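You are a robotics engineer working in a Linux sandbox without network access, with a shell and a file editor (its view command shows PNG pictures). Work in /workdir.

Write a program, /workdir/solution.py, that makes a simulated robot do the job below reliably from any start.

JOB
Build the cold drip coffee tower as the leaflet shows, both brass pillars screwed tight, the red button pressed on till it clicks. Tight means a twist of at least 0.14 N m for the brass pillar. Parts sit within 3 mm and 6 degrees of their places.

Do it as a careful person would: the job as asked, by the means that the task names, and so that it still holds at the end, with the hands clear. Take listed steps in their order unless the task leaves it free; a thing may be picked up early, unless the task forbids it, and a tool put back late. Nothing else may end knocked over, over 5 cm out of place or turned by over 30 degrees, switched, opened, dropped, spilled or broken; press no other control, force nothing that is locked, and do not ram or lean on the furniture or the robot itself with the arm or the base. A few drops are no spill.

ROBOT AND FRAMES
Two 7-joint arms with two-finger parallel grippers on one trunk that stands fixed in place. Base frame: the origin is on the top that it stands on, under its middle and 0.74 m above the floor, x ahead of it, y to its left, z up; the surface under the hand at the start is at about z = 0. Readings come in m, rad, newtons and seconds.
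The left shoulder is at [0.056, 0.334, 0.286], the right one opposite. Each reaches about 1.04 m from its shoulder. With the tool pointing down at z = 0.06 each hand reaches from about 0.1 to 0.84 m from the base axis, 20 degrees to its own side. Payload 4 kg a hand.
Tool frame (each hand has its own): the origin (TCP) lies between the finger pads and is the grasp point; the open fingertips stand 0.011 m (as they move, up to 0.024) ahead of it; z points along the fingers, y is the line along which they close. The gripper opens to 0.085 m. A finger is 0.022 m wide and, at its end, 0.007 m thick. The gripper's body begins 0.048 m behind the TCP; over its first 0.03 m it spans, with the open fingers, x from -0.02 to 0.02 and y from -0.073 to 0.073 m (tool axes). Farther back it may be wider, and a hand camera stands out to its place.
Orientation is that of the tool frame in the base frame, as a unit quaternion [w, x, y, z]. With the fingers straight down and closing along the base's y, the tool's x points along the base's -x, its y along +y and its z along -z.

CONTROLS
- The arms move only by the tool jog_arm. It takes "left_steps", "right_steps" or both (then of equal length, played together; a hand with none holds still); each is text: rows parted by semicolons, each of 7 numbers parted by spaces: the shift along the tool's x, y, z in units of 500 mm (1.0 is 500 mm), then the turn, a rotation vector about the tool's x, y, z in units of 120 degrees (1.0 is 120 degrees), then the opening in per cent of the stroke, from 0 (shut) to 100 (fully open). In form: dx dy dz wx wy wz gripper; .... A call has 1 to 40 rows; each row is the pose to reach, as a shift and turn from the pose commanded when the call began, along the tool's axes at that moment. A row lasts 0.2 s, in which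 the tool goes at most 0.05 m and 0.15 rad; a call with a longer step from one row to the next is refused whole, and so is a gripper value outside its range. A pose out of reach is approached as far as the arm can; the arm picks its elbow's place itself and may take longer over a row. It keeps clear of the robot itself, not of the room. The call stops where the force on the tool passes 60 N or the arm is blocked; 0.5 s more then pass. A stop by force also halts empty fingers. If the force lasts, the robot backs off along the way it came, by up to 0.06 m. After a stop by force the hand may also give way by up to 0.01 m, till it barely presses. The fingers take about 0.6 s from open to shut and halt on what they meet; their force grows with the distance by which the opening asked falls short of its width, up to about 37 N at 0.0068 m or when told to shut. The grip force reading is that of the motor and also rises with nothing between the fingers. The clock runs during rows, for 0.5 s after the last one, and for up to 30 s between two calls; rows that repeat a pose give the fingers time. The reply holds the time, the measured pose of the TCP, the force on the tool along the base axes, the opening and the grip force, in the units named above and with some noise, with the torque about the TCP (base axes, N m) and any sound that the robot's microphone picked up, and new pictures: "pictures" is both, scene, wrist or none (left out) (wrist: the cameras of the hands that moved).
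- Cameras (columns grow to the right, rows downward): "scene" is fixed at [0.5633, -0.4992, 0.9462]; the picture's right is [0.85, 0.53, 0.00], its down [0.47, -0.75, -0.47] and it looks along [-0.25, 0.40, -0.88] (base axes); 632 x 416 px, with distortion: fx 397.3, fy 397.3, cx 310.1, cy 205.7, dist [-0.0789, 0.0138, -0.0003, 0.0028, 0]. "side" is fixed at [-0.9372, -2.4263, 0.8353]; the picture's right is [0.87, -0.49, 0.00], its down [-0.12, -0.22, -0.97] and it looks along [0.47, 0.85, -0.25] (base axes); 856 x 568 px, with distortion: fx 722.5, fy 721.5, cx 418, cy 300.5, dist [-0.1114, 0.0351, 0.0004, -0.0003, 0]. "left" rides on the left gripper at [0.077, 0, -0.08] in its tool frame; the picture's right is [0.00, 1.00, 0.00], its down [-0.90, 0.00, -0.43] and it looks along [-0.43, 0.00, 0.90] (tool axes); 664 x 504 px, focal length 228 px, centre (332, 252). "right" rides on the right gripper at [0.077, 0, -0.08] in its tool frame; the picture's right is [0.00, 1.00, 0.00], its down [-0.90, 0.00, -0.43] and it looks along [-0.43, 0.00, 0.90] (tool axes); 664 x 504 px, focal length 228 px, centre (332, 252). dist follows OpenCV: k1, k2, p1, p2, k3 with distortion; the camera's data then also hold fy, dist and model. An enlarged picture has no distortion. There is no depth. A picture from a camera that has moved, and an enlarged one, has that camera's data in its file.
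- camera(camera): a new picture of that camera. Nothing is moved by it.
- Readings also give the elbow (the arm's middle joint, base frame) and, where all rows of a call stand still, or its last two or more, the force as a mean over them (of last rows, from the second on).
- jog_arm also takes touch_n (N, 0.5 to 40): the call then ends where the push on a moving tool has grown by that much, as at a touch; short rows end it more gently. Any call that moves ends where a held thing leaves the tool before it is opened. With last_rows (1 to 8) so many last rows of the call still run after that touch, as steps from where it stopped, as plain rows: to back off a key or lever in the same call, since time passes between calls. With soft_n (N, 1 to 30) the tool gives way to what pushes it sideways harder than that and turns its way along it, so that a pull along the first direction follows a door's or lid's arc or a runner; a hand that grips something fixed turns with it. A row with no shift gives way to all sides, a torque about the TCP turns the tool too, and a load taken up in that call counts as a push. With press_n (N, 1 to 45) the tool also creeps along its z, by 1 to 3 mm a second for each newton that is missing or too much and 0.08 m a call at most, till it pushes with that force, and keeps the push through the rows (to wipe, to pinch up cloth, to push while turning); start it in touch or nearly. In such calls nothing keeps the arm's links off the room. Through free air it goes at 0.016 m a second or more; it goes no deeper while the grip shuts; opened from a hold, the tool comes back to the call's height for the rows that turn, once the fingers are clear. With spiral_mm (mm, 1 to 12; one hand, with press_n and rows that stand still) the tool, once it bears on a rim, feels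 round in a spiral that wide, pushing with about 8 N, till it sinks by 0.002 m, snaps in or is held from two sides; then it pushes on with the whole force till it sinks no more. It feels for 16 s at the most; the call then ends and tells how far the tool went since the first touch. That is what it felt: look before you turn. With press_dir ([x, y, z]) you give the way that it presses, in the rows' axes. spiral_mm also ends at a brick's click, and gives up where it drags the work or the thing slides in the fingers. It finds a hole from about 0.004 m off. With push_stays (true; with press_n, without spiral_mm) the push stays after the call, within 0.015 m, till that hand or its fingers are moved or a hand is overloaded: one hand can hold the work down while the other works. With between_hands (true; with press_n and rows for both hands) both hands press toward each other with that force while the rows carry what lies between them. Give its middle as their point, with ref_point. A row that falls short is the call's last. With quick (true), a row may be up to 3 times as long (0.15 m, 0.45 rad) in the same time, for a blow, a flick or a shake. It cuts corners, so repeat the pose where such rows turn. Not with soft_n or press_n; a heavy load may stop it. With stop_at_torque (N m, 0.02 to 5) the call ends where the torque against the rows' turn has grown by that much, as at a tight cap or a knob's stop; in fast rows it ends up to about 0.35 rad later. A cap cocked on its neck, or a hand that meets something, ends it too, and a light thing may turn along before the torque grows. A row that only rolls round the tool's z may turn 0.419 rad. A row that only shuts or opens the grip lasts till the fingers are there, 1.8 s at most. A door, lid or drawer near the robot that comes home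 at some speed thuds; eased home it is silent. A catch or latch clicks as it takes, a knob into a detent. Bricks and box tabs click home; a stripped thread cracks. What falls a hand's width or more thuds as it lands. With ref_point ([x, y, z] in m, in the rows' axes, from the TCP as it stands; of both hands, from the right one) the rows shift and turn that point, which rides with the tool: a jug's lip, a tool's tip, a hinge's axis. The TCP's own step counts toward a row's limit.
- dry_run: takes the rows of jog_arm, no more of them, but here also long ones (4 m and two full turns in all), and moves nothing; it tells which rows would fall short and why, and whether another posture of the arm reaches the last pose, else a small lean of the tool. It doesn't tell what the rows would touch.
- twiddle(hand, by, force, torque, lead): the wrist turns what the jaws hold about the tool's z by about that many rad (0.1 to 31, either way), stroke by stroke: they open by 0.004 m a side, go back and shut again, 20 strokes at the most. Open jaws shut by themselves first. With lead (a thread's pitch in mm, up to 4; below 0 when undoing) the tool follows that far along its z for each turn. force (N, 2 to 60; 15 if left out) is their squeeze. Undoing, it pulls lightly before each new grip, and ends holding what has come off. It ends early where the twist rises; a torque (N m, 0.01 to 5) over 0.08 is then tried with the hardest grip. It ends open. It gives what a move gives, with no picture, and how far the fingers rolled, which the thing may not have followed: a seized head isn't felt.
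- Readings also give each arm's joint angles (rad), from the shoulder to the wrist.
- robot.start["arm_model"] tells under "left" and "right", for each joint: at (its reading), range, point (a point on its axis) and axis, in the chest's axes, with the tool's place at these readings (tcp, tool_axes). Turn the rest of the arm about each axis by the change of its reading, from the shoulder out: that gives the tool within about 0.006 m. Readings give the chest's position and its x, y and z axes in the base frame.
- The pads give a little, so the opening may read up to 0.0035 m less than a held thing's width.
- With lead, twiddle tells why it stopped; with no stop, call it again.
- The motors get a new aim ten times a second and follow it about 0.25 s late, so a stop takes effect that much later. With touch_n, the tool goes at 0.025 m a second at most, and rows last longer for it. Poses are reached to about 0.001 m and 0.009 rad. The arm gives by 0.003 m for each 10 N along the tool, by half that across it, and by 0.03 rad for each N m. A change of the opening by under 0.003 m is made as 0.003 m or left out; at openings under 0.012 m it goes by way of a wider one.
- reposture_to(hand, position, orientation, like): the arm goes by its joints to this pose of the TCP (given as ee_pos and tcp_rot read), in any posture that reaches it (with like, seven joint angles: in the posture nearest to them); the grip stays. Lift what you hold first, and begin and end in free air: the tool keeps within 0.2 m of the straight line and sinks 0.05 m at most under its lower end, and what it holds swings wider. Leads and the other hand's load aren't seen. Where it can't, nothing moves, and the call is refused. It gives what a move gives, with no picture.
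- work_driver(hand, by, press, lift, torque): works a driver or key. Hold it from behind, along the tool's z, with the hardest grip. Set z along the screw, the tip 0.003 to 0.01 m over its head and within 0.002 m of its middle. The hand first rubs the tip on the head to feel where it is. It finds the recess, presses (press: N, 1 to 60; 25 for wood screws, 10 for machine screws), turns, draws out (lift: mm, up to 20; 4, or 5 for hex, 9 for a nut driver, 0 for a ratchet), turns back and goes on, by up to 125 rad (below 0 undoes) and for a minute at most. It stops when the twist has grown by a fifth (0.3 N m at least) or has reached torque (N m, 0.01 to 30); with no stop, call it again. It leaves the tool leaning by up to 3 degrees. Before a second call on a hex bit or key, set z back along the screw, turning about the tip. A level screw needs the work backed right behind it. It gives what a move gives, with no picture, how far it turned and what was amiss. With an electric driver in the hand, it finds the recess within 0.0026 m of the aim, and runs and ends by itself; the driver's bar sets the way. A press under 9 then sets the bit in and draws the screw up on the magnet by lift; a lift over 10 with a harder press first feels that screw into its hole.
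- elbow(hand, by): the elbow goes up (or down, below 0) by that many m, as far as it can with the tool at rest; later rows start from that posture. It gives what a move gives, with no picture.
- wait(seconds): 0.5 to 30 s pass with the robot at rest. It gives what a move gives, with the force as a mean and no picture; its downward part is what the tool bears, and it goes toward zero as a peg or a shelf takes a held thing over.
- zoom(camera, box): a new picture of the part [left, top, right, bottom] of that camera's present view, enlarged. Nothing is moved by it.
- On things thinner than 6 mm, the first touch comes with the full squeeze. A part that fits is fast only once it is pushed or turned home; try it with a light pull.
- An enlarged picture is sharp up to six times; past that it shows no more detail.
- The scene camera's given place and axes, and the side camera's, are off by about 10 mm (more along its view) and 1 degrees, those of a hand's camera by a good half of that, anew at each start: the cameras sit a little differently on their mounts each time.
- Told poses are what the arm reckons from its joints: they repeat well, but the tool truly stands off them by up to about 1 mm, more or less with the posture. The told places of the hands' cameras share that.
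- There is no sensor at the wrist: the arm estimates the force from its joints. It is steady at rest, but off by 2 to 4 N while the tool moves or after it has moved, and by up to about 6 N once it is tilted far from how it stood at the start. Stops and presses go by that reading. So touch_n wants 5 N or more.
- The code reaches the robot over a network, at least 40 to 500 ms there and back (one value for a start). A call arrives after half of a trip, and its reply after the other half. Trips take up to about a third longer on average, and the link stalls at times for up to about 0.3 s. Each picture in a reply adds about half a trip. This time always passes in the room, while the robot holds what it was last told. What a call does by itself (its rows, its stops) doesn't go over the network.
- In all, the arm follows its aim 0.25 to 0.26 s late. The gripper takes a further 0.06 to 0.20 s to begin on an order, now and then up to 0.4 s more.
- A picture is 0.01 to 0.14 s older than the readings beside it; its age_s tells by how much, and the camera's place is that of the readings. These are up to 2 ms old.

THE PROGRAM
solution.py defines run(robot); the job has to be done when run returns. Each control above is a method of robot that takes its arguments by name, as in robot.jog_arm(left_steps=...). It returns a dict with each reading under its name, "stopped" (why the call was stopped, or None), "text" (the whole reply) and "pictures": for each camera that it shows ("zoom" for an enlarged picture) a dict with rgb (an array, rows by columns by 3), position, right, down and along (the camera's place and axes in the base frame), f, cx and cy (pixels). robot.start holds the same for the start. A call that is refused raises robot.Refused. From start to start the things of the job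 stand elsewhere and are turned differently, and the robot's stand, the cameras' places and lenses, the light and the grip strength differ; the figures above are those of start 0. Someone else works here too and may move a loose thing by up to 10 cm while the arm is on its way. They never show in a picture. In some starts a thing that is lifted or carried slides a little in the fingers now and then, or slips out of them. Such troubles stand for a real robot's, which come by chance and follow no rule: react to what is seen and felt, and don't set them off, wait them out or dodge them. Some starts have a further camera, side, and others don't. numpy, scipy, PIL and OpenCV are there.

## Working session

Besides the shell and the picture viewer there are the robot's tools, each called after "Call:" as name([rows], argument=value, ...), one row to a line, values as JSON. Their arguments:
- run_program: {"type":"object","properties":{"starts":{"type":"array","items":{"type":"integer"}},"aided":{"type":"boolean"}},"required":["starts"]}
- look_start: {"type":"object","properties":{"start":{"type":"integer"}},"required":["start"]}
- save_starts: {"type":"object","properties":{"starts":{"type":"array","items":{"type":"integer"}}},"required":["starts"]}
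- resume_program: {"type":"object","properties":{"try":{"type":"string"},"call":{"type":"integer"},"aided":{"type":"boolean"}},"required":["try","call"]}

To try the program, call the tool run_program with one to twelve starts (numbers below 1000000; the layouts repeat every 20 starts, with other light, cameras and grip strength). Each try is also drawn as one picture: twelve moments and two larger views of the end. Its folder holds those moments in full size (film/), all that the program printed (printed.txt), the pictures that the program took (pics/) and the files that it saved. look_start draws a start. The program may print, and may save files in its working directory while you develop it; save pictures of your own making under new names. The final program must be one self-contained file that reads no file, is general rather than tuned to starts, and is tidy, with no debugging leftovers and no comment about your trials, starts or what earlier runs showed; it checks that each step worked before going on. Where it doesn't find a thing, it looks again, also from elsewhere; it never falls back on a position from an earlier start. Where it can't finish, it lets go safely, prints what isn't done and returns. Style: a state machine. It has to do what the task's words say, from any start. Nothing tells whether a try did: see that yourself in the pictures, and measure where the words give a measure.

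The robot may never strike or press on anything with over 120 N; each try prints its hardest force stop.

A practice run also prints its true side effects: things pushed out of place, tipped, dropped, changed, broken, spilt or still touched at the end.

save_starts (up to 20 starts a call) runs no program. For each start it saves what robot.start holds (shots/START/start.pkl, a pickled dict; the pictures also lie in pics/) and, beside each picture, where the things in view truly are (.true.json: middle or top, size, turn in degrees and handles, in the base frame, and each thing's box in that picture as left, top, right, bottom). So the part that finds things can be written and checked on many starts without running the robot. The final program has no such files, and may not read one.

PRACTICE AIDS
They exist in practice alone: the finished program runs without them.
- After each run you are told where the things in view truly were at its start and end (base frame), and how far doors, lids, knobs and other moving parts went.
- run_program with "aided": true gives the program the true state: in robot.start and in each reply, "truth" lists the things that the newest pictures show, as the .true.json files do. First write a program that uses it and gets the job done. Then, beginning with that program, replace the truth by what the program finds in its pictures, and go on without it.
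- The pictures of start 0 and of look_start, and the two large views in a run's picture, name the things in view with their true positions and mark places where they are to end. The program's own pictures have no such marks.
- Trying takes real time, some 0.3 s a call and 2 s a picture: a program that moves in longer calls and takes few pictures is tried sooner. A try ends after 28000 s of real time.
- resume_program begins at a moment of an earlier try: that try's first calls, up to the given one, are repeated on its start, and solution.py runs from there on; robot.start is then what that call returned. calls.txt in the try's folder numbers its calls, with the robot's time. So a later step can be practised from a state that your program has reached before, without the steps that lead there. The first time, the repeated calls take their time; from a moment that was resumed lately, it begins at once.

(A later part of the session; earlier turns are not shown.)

```bash
cd /workdir && ls && wc -l src/*
```

```text
dev
pics
runs
shots
solution.py
src
start0
  110 src/a_geometry.py
   83 src/b_chain.py
  210 src/c_shapes.py
   60 src/c_sparts.py
  202 src/d_vision.py
  102 src/e_fit.py
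  159 src/f_search.py
  152 src/g_arm.py
   81 src/h_room.py
   72 src/i_steps.py
   58 src/j_scene.py
  381 src/k_job.py
 1670 total
```

```bash
cd /workdir && cat src/a_geometry.py src/b_chain.py src/c_shapes.py src/c_sparts.py
```

```text
import copy
import enum
from typing import NamedTuple

import cv2
import numpy as np
from scipy.spatial import ConvexHull, cKDTree
from scipy.spatial.transform import Rotation

MM = 1e-3
EX, EY, UP = np.eye(3)
POINTING_DOWN = np.diag([-1.0, 1.0, -1.0])


# ------------------------------------------------------------------ geometry

def unit(v):
    v = np.asarray(v, float)
    return v / np.maximum(np.linalg.norm(v, axis=-1, keepdims=True), 1e-12)


def norm(v):
    return np.linalg.norm(v, axis=-1)


def turn(vector):
    """The rotation matrix (or matrices) of a rotation vector."""
    return Rotation.from_rotvec(vector).as_matrix()


def turn_vector(matrix):
    return Rotation.from_matrix(matrix).as_rotvec()


def wrap(angle, period=2 * np.pi):
    return (angle + period / 2) % period - period / 2


def angle_between(a, b):
    return float(np.arccos(np.clip(unit(a) @ unit(b), -1, 1)))


def shortest_turn(a, b):
    """The least rotation that takes direction a to direction b."""
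    across = np.cross(a, b)
    if norm(across) < 1e-9:
        across = np.cross(a, EX if abs(unit(a)[0]) < 0.9 else EY)
    return turn(unit(across) * angle_between(a, b))


def heading(angle):
    return np.array([np.cos(angle), np.sin(angle), 0.0])


def ground_grid(low, high, step):
    """Points at z = 0 between two corners, as rows by columns by 3."""
    x, y = (np.arange(a, b + step / 2, step) for a, b in zip(low, high))
    return np.stack(np.meshgrid(x, y, [0.0], indexing="ij"), axis=-1)[:, :, 0]


class Pose:
    """A rigid frame: origin p and axes R (as columns)."""

    def __init__(self, p=(0, 0, 0), R=None):
        self.p = np.array(p, float)
        self.R = np.eye(3) if R is None else np.array(R, float)

    def __mul__(self, other):
        return Pose(self.p + self.R @ other.p, self.R @ other.R)

    def inverse(self):
        return Pose(-self.R.T @ self.p, self.R.T)

    def apply(self, points):
        return np.asarray(points, float) @ self.R.T + self.p

    def local(self, points):
        return (np.asarray(points, float) - self.p) @ self.R

    def moved(self, shift):
        return Pose(self.p + shift, self.R)

    def lifted(self, height):
        return self.moved(UP * height)

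    def turned(self, vector, about=None):
        about = self.p if about is None else about
        rotation = turn(vector)
        return Pose(about + rotation @ (self.p - about), rotation @ self.R)

    @property
    def axis(self):
        return self.R[:, 2]

    @property
    def yaw(self):
        return float(np.arctan2(self.R[1, 0], self.R[0, 0]))

    @property
    def tilt(self):
        return angle_between(self.axis, UP)


def upright(p, yaw=0.0):
    return Pose(p, turn(UP * yaw))


def tool_axes(yaw, lean=0.0):
    """Fingers down, the camera looking toward yaw; lean tips the fingers that way too."""
    return turn(UP * yaw) @ turn(-EY * lean) @ POINTING_DOWN


# ---------------------------------------------------------------- kinematics

class Chain:
    """Forward and inverse kinematics of one arm, from the model that the robot gives."""

    def __init__(self, model, chest):
        self.points = chest.apply(model["point"])
        self.axes = unit(np.array(model["axis"]) @ chest.R.T)
        self.tool = chest * Pose(model["tcp"], Rotation.from_matrix(np.array(model["tool_axes"]).T).as_matrix())
        self.limits = np.array(model["range"])
        points, axes, p, R = self.forward(-np.array([model["at"]]))
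        self.points, self.axes, self.tool = points[0], axes[0], Pose(p[0], R[0])
        self.signs = np.sign(self.axes.sum(axis=1))
        self.shoulder = np.append(self.points[0, :2], self.points[1, 2])
        self.upper, self.fore = np.diff(self.points[[1, 3, 5], 2])
        self.hand = self.tool.p[2] - self.points[5, 2]

    def forward(self, q):
        """For postures q (n by 7): the joints' points and axes, the tool's place and axes."""
        n = len(q)
        turns = turn((q[:, :, None] * self.axes).reshape(-1, 3)).reshape(n, 7, 3, 3)
        R, t = np.tile(np.eye(3), (n, 1, 1)), np.zeros((n, 3))
        points, axes = np.empty((n, 7, 3)), np.empty((n, 7, 3))
        for j in range(7):
            points[:, j] = R @ self.points[j] + t
            axes[:, j] = R @ self.axes[j]
            R = R @ turns[:, j]
            t = points[:, j] - R @ self.points[j]
        return points, axes, R @ self.tool.p + t, R @ self.tool.R

    def step(self, q, p, R):
        """One least-motion step of postures q toward a pose, as the arm itself makes it."""
        points, axes, at, now = self.forward(q)
        error = np.hstack([p - at, turn_vector(R @ now.transpose(0, 2, 1))])
        J = np.concatenate([np.cross(axes, at[:, None] - points), axes], axis=2)
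        gain = np.linalg.solve(J.transpose(0, 2, 1) @ J + 1e-5 * np.eye(6), error[:, :, None])
        return q + (J @ gain)[:, :, 0], norm(error)

    def follow(self, q, poses):
        """The postures that the arm takes along the poses, or None where it loses them."""
        q, postures = np.array([q], float), []
        for pose in poses:
            for _ in range(3):
                q, error = self.step(q, pose.p, pose.R)
            if error[0] > 0.003:
                return None
            postures.append(q[0])
        return np.array(postures)

    def postures(self, pose):
        """Postures that reach the pose, for a range of elbow places."""
        reach = pose.p - self.hand * pose.axis - self.shoulder
        span = norm(reach)
        if not abs(self.upper - self.fore) + 0.05 < span < self.upper + self.fore - 0.015:
            return np.zeros((0, 7))
        along = reach / span
        side = unit(np.cross(UP + 1e-3 * EX, along))
        swivel = np.radians(np.arange(-100, 101, 12.5))[:, None]
        out = np.cos(swivel) * np.cross(along, side) + np.sin(swivel) * side
        ahead = (self.upper ** 2 - self.fore ** 2 + span ** 2) / (2 * span)
        elbow = ahead * along + np.sqrt(self.upper ** 2 - ahead ** 2) * out
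        upper, fore = unit(elbow), unit(reach - elbow)
        hinge = unit(np.cross(upper, fore))
        first = self._euler(np.stack([np.cross(hinge, upper), hinge, upper], axis=2))
        last = self._euler(np.stack([np.cross(hinge, fore), hinge, fore], axis=1) @ pose.R @ self.tool.R.T)
        bend = np.arccos(np.sum(upper * fore, axis=1))[:, None]
        q = np.hstack([first, bend, last])
        flipped = q * [1, -1, 1, 1, 1, 1, 1] + [np.pi, 0, np.pi, 0, 0, 0, 0]
        q = wrap(np.vstack([q, flipped]) * self.signs)
        for _ in range(3):
            q, error = self.step(q, pose.p, pose.R)
        return q[(error < 0.003) & (self.margin(q) > 0.05)]

    def margin(self, q):
        return np.minimum(q - self.limits[:, 0], self.limits[:, 1] - q).min(axis=-1)

    @staticmethod
    def _euler(R):
        """The angles of a z, y, z joint triple."""
        return np.stack([np.arctan2(R[:, 1, 2], R[:, 0, 2]), np.arccos(np.clip(R[:, 2, 2], -1, 1)),
                         np.arctan2(R[:, 2, 1], -R[:, 2, 0])], axis=1)


# -------------------------------------------------------------------- shapes

FULL_OPENING = 0.0853


def finger_reach(opening):
    """How far the finger tips stand ahead of the TCP."""
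    return 0.0105 + np.sqrt(0.0575 ** 2 - (0.037 - (FULL_OPENING - opening) / 2) ** 2) - 0.044


def gripper_blocks(opening):
    """Convex blocks (as corners in the tool frame) that cover the gripper as its camera sees it."""
    y, z = opening / 2 / MM, finger_reach(opening) / MM
    slabs = [(11.6, [(y - 0.3, z), (y + 7.2, z), (y + 7.2, z - 38), (y - 0.3, z - 38)]),
             (8.5, [(y + 6, z - 5), (y + 14.5, z - 7), (y + 14.5, z - 40), (y + 6, z - 40)]),
             (14.5, [(y + 0.5, z - 36), (y + 15, z - 33), (y + 34, z - 48), (y + 0.5, z - 48)]),
             (20.5, [(y + 0.5, z - 47), (y + 36, z - 47), (y + 36, z - 62), (40, -90), (5, -90)])]
    blocks = [[(x, side * b, c) for x in (-half, half) for b, c in corners]
              for half, corners in slabs for side in (1, -1)]
    blocks.append([(x, b, c) for x, c in ((-12, -47), (12, -47), (38, -72), (-38, -72)) for b in (-32, 32)])
    return [np.array(block) * MM for block in blocks]


def hand_boxes(opening):
    """Boxes (middles and half sizes in the tool frame) that hold all of the hand; the first four are a finger."""
    y, z = opening / 2 / MM, finger_reach(opening) / MM
    finger = [(-11.5, 11.5, y, y + 7.2, z - 38, z), (-8.5, 8.5, y, y + 14.5, z - 40, z - 5),
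              (-15, 15, y, y + 34, z - 48, z - 31), (-21, 21, y, y + 36, z - 62, z - 47)]
    mirrored = [(a, b, -d, -c, e, f) for a, b, c, d, e, f in finger]
    body = [(-21, 21, -65 - y / 4, 65 + y / 4, -100, -48), (-38, 38, -38, 38, -150, -68),
            (36, 99, -15, 15, -127, -84), (35, 82, -45, 45, -175, -140), (-47, 47, -47, 47, -350, -140)]
    bounds = np.reshape(finger + mirrored + body, (-1, 3, 2)) * MM
    return bounds.mean(axis=2), np.diff(bounds, axis=2)[:, :, 0] / 2


def box_corners(middles, halves):
    return middles[:, None] + halves[:, None] * (2 * np.array(list(np.ndindex(2, 2, 2))) - 1)


def swept(flat, angles):
    """Points or directions given as (radial, axial), swung round the z axis by the angles."""
    flat, angles = np.broadcast_arrays(np.asarray(flat, float), np.asarray(angles, float)[..., None])
    angles = angles[..., 0]
    return np.stack([flat[..., 0] * np.cos(angles), flat[..., 0] * np.sin(angles), flat[..., 1]], axis=-1)


def spread(length, spacing, least=1):
    """Evenly spaced shares (0 to 1) of a length."""
    count = max(least, int(round(length / spacing)))
    return (np.arange(count) + 0.5) / count


def some(rows, count):
    """At most so many of the rows, taken evenly."""
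    return rows[np.linspace(0, len(rows) - 1, min(count, len(rows))).astype(int)]


class Lathe:
    """A turned surface: its outline is a run of radius, height (mm) with the material on its left."""

    def __init__(self, *outline, at=0):
        self.outline = np.reshape(outline, (-1, 2)) * MM
        self.at = EX * at * MM
        self.starts, self.runs = self.outline[:-1], np.diff(self.outline, axis=0)
        self.normals = unit(self.runs[:, ::-1] * [1, -1])

    def creases(self):
        """Along the sharp edges: point, tangent and the normals of the two faces that meet there."""
        for corner, before, after in zip(self.starts[1:], self.normals, self.normals[1:]):
            if before @ after < 0.95:
                angles = 2 * np.pi * spread(corner[0] + 0.012, 0.001)
                yield np.stack([swept(corner, angles) + self.at, swept((1, 0), angles + np.pi / 2),
                                swept(before, angles), swept(after, angles)], axis=1)

    def limbs(self, eye):
        """The same along the lines where the round faces turn away from the eye."""
        x, y, z = eye - self.at
        for start, run, normal in zip(self.starts, self.runs, self.normals):
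            if normal[0] < 0.3 or norm(run) < 0.003:
                continue
            cosine = (start[0] - normal[1] * (z - start[1]) / normal[0]) / max(np.hypot(x, y), 1e-6)
            if abs(cosine) < 0.97:
                angles = np.arctan2(y, x) + np.arccos(cosine) * np.array([[1], [-1]])
                points = swept(start + spread(norm(run), 0.003)[:, None] * run, angles) + self.at
                rows = np.broadcast_arrays(points, swept(unit(run), angles), *[swept(normal, angles)] * 2)
                yield np.stack(rows, axis=2).reshape(-1, 4, 3)

    def faces(self):
        """Points all over the surface, with their normals."""
        for start, run, normal in zip(self.starts, self.runs, self.normals):
            for share in spread(norm(run), 0.005, least=int(norm(run) > 0.002)):
                place = start + share * run
                angles = 2 * np.pi * spread(2 * np.pi * place[0], 0.005, least=6)
                yield np.stack([swept(place, angles) + self.at, swept(normal, angles)], axis=1)

    def blocks(self, points, eye):
        """Whether the surface lies between each of the points and the eye."""
        p, d = (points - self.at).T[:, :, None], (eye - points).T[:, :, None]
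        (r, z), (dr, dz) = self.starts.T, self.runs.T
        u, v = r * dz + (p[2] - z) * dr, d[2] * dr
        a = (d[0] ** 2 + d[1] ** 2) * dz ** 2 - v ** 2 + 1e-30
        b = (p[0] * d[0] + p[1] * d[1]) * dz ** 2 - u * v
        gap = (u * d[0] - v * p[0]) ** 2 + (u * d[1] - v * p[1]) ** 2 - (dz * (p[0] * d[1] - p[1] * d[0])) ** 2
        hit = np.zeros(gap.shape, bool)
        for sign in (1, -1):
            t = (sign * dz * np.sqrt(np.abs(gap)) - b) / a
            x, y, height = p + np.clip(t, 0, 1) * d
            beside = np.hypot(np.hypot(x, y) - r - dr / 2, height - z - dz / 2)
            hit |= (gap >= 0) & (t > 0) & (t < 1) & (beside <= np.hypot(dr, dz) / 2)
        return hit.any(axis=1)


class Slab:
    """A board, given in mm, with round holes (place along it, radius)."""

    def __init__(self, length, width, thickness, holes=()):
        self.half = np.array([length, width, thickness]) * MM / 2
        self.middle = UP * self.half[2]
        self.holes = np.reshape(holes, (-1, 2)) * MM
        self.spacing = self.half.max() / 13

    def creases(self):
        for along, a, b in ((EX, EY, UP), (EY, UP, EX), (UP, EX, EY)):
            shares = 2 * spread(2 * along @ self.half, self.spacing) - 1
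            for first, second in ((a, b), (b, -a), (-a, -b), (-b, a)):
                points = self.middle + (first + second + shares[:, None] * along) * self.half
                yield np.stack(np.broadcast_arrays(points, along, first, second), axis=1)
        top = 2 * self.half[2] / MM
        for at, r in self.holes / MM:
            yield from Lathe(r + 1, top, r, top, r, 0, r + 1, 0, at=at).creases()

    def limbs(self, eye):
        return ()

    def faces(self):
        for normal, a, b in ((EX, EY, UP), (EY, UP, EX), (UP, EX, EY)):
            s, t = (2 * spread(2 * axis @ self.half, 1.2 * self.spacing) - 1 for axis in (a, b))
            grid = (s[:, None, None] * a + t[:, None] * b).reshape(-1, 3)
            for side in (normal, -normal):
                points = self.middle + (grid + side) * self.half
                yield np.stack(np.broadcast_arrays(points[~self._in_hole(points).any(axis=1)], side), axis=1)

    def blocks(self, points, eye):
        d = eye - points + 1e-12
        ends = (self.middle + self.half * [[[1]], [[-1]]] - points) / d
        enter, leave = np.maximum(ends.min(axis=0).max(axis=1), 0), np.minimum(ends.max(axis=0).min(axis=1), 1)
        through = self._in_hole(points + enter[:, None] * d) & self._in_hole(points + leave[:, None] * d)
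        return (enter < leave) & ~through.any(axis=1)

    def _in_hole(self, points):
        return np.hypot(points[:, :1] - self.holes[:, 0], points[:, 1:2]) < self.holes[:, 1]


class Shape:
    """The form of a thing in its own frame: z up from the middle of its underside."""

    def __init__(self, *bodies, clear=False):
        self.bodies, self.clear = bodies, clear
        self.creases = np.concatenate([rows for body in bodies for rows in body.creases()])
        self.faces = np.concatenate([rows for body in bodies for rows in body.faces()])
        self.clouds = [np.concatenate([rows[:, 0] for rows in (*body.creases(), *body.faces())]) for body in bodies]
        self.points = np.concatenate(self.clouds)
        self.height = self.points[:, 2].max()
        self.radius = norm(self.points[:, :2]).max()
        self.middle = UP * self.height / 2
        self.size = norm(self.points - self.middle).max()
        self.round = isinstance(bodies[0], Lathe)

    def blocks(self, points, eye):
        return np.any([body.blocks(points, eye) for body in self.bodies], axis=0)

    def outside(self, points):
        """How far the points lie beside the shape's outline, seen along its axis."""
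        if self.round:
            return norm(points[..., :2]) - self.radius
        return np.max(np.abs(points[..., :2]) - self.bodies[0].half[:2], axis=-1)

    def edges(self, eye):
        """The edges that the eye sees: points, tangents, outward directions and how surely each shows."""
        rows = np.concatenate([self.creases] + [rows for body in self.bodies for rows in body.limbs(eye)])
        points, tangents, first, second = rows.transpose(1, 0, 2)
        outward = unit(first + second)
        facing = np.sum(rows[:, 2:] * unit(eye - points)[:, None], axis=2)
        bend = np.sum(first * second, axis=1)
        weights = np.where(facing.min(axis=1) < 1e-3, 1.0, np.where(bend < 0.3, 0.5, 0.25))
        hidden = self.blocks(points + 0.15 * MM * outward, eye)
        weights = np.where(hidden, 0.25 * (self.clear & (bend < 0.3)), weights)
        return [a[weights > 0] for a in (points, tangents, outward, weights)]

    def skin(self, eye):
        """Points on the faces that the eye sees."""
        points, normals = self.faces.transpose(1, 0, 2)
        points = some((points + 0.15 * MM * normals)[np.sum(normals * unit(eye - points), axis=1) > 0.3], 60)
        return points[~self.blocks(points, eye)]

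    def fallen_tilts(self):
        """The tilts from upright in which the shape can lie on a flat top."""
        if not self.round:
            return []
        outline = self.bodies[0].outline
        corners = np.vstack([outline, outline * [-1, 1]]) - [0, self.faces[:, 0, 2].mean()]
        corners = corners[ConvexHull(corners).vertices]
        tilts = []
        for a, b in zip(corners, np.roll(corners, -1, axis=0)):
            along = unit(b - a)
            if along[1] > -1e-6 and along[0] < 0.999 and norm(b - a) > 0.007 and a @ along < 0.002 > -b @ along:
                tilts.append(abs(np.arctan2(along[1], along[0])))
        return tilts


SPAN = 58
SHAPES = {
    "leaflet": Shape(Slab(297, 420, 1)),
    "mat": Shape(Slab(230, 290, 8)),
    "socket": Shape(Lathe(0, 0, 11.5, 0, 11.5, 24, 3, 24, 3, 1, 0, 1)),
    "stand": Shape(Lathe(0, 0, 11.5, 0, 11.5, 24, 2.6, 24, 2.6, 85, 0, 85)),
    "ring": Shape(Lathe(0, 0, 14.1, 0, 14.1, 12, 5.4, 12, 5.4, 1, 0, 1)),
    "base": Shape(Slab(156.8, 88, 18), Lathe(35, 18, 33.5, 18, 33.5, 20.3, 30.4, 20.3, 30.4, 18, 29, 18),
                  *[Lathe(10, 18, 8.9, 18, 8.9, 99.5, 8.3, 100, 4, 100, 4, 119.2, 3, 121, 0, 121, at=x)
                    for x in (-SPAN, SPAN)]),
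    "coaster": Shape(Lathe(0, 0, 28, 0, 29, 1, 29, 9, 25.5, 9, 25.5, 6.2, 0, 6.2)),
    "carafe": Shape(Lathe(0, 0, 24.5, 0, 24.5, 5, 28, 8.7, 28, 36.8, 21.5, 50, 21.5, 56, 18.8, 56, 18.8, 50,
                          25.5, 37, 25.5, 9, 22.7, 4, 0, 4), clear=True),
    "collar": Shape(Lathe(12, 0, 17.8, 0, 17.8, 6, 23, 6, 23, 14, 6.9, 14, 6.9, 0, 12, 0)),
    "deck": Shape(Slab(152, 60, 8, [(0, 21.2), (-SPAN, 4.5), (SPAN, 4.5)])),
    "pillar": Shape(Lathe(0, 18, 4.35, 18, 4.35, 0, 9, 0, 9, 66.2, 8.4, 66.8, 4, 66.8, 4, 86, 3.1, 87, 0, 87)),
    "chamber": Shape(Lathe(0, 0, 18.6, 0, 20.5, 2, 20.5, 14, 26, 14, 26, 18, 21, 18, 21, 52, 18.5, 52, 18.5, 4,
                           0, 4), clear=True),
    "filter": Shape(Lathe(0, 0, 17, 0, 17, 3.2, 2.4, 3.2, 2.4, 32.5, 6, 32.5, 5.5, 44, 0, 44)),
    "spreader": Shape(Lathe(0, 5, 13.5, 5, 13.5, 0, 17.8, 0, 17.8, 6, 23, 6, 23, 14, 0, 14)),
    "finial": Shape(Lathe(0, 14, 4.35, 14, 4.35, 0, 9, 0, 9, 13.6, 8, 19, 3, 23, 0, 23)),
    "seat": Shape(Lathe(0, 0, 5, 0, 5, 12, 20.6, 12, 20.6, 22.2, 27, 22.2, 27, 26.2, 10, 26.2, 9.3, 40, 4.2, 40,
                        3.2, 38.5, 3.2, 20, 0, 20)),
    "rod": Shape(Lathe(0, 0, 2.6, 0, 2.6, 85, 0, 85)),
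    "tank": Shape(Lathe(20, 0, 27, 0, 29, 2, 29, 46, 26.8, 46, 26.8, 4, 10.8, 4, 10.8, 0, 20, 0), clear=True),
    "lid": Shape(Lathe(12, 6.5, 23, 6.5, 23, 0, 25.9, 0, 25.9, 7, 29, 7, 29, 10.5, 10, 10.5, 9.2, 20.5, 4.4, 20.5,
                       3.4, 19.5, 3.4, 6.5, 12, 6.5)),
    "button": Shape(Lathe(0, 10, 2.8, 10, 2.8, 0, 8, 0, 8, 8.7, 6.6, 10.3, 7.8, 12, 7.8, 14.2, 6.1, 16, 0, 16)),
}

# Each kind's colour (lightness, red against green, green against blue) in the shade and in the sheen,
# and how far it may stray from the line between them.
GREY = (0.065, 0.02)
BLACK = (4.15, *GREY), (4.5, *GREY), (0.22, 0.05, 0.04)
WALNUT = (4.4, 0.232, 0.125), (4.95, 0.185, 0.06), (0.18, 0.045, 0.025)
WOOD = (4.7, 0.215, 0.16), (5.0, 0.215, 0.155), (0.3, 0.04, 0.035)
COLOURS = {
    "leaflet": ((5.3, 0.08, 0.04), (5.5, 0.08, 0.04), (0.2, 0.04, 0.04)),
    "mat": ((4.9, *GREY), (5.1, *GREY), (0.25, 0.04, 0.03)),
    "socket": ((4.65, *GREY), (5.0, *GREY), (0.25, 0.04, 0.03)),
    "stand": ((4.65, *GREY), (5.0, *GREY), (0.25, 0.04, 0.03)),
    "ring": ((4.75, *GREY), (5.1, *GREY), (0.25, 0.04, 0.03)),
    "base": ((4.35, *GREY), (4.7, *GREY), (0.2, 0.04, 0.035)),
    "coaster": ((4.9, 0.275, 0.22), (5.2, 0.265, 0.21), (0.25, 0.04, 0.03)),
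    "carafe": ((4.85, 0.07, 0.06), (5.15, 0.07, 0.06), (0.25, 0.07, 0.05)),
    "collar": ((4.65, 0.68, 0.175), (5.0, 0.68, 0.175), (0.3, 0.14, 0.07)),
    "deck": WALNUT,
    "pillar": ((4.45, 0.2, 0.28), (4.85, 0.25, 0.42), (0.4, 0.07, 0.09)),
    "chamber": ((4.45, 0.37, 0.25), (4.75, 0.37, 0.25), (0.25, 0.1, 0.08)),
    "filter": ((4.9, *GREY), (5.4, *GREY), (0.35, 0.05, 0.04)),
    "spreader": ((5.45, 0.078, 0.035), (5.6, 0.078, 0.035), (0.2, 0.05, 0.04)),
    "finial": BLACK,
    "seat": BLACK,
    "rod": ((4.6, 0.085, 0.045), (5.2, 0.07, 0.03), (0.3, 0.06, 0.05)),
    "tank": ((4.5, -0.1, -0.045), (4.85, -0.1, -0.045), (0.3, 0.1, 0.06)),
    "lid": WALNUT,
    "button": ((4.4, 0.64, 0.04), (4.75, 0.6, 0.04), (0.35, 0.2, 0.07)),
}
```

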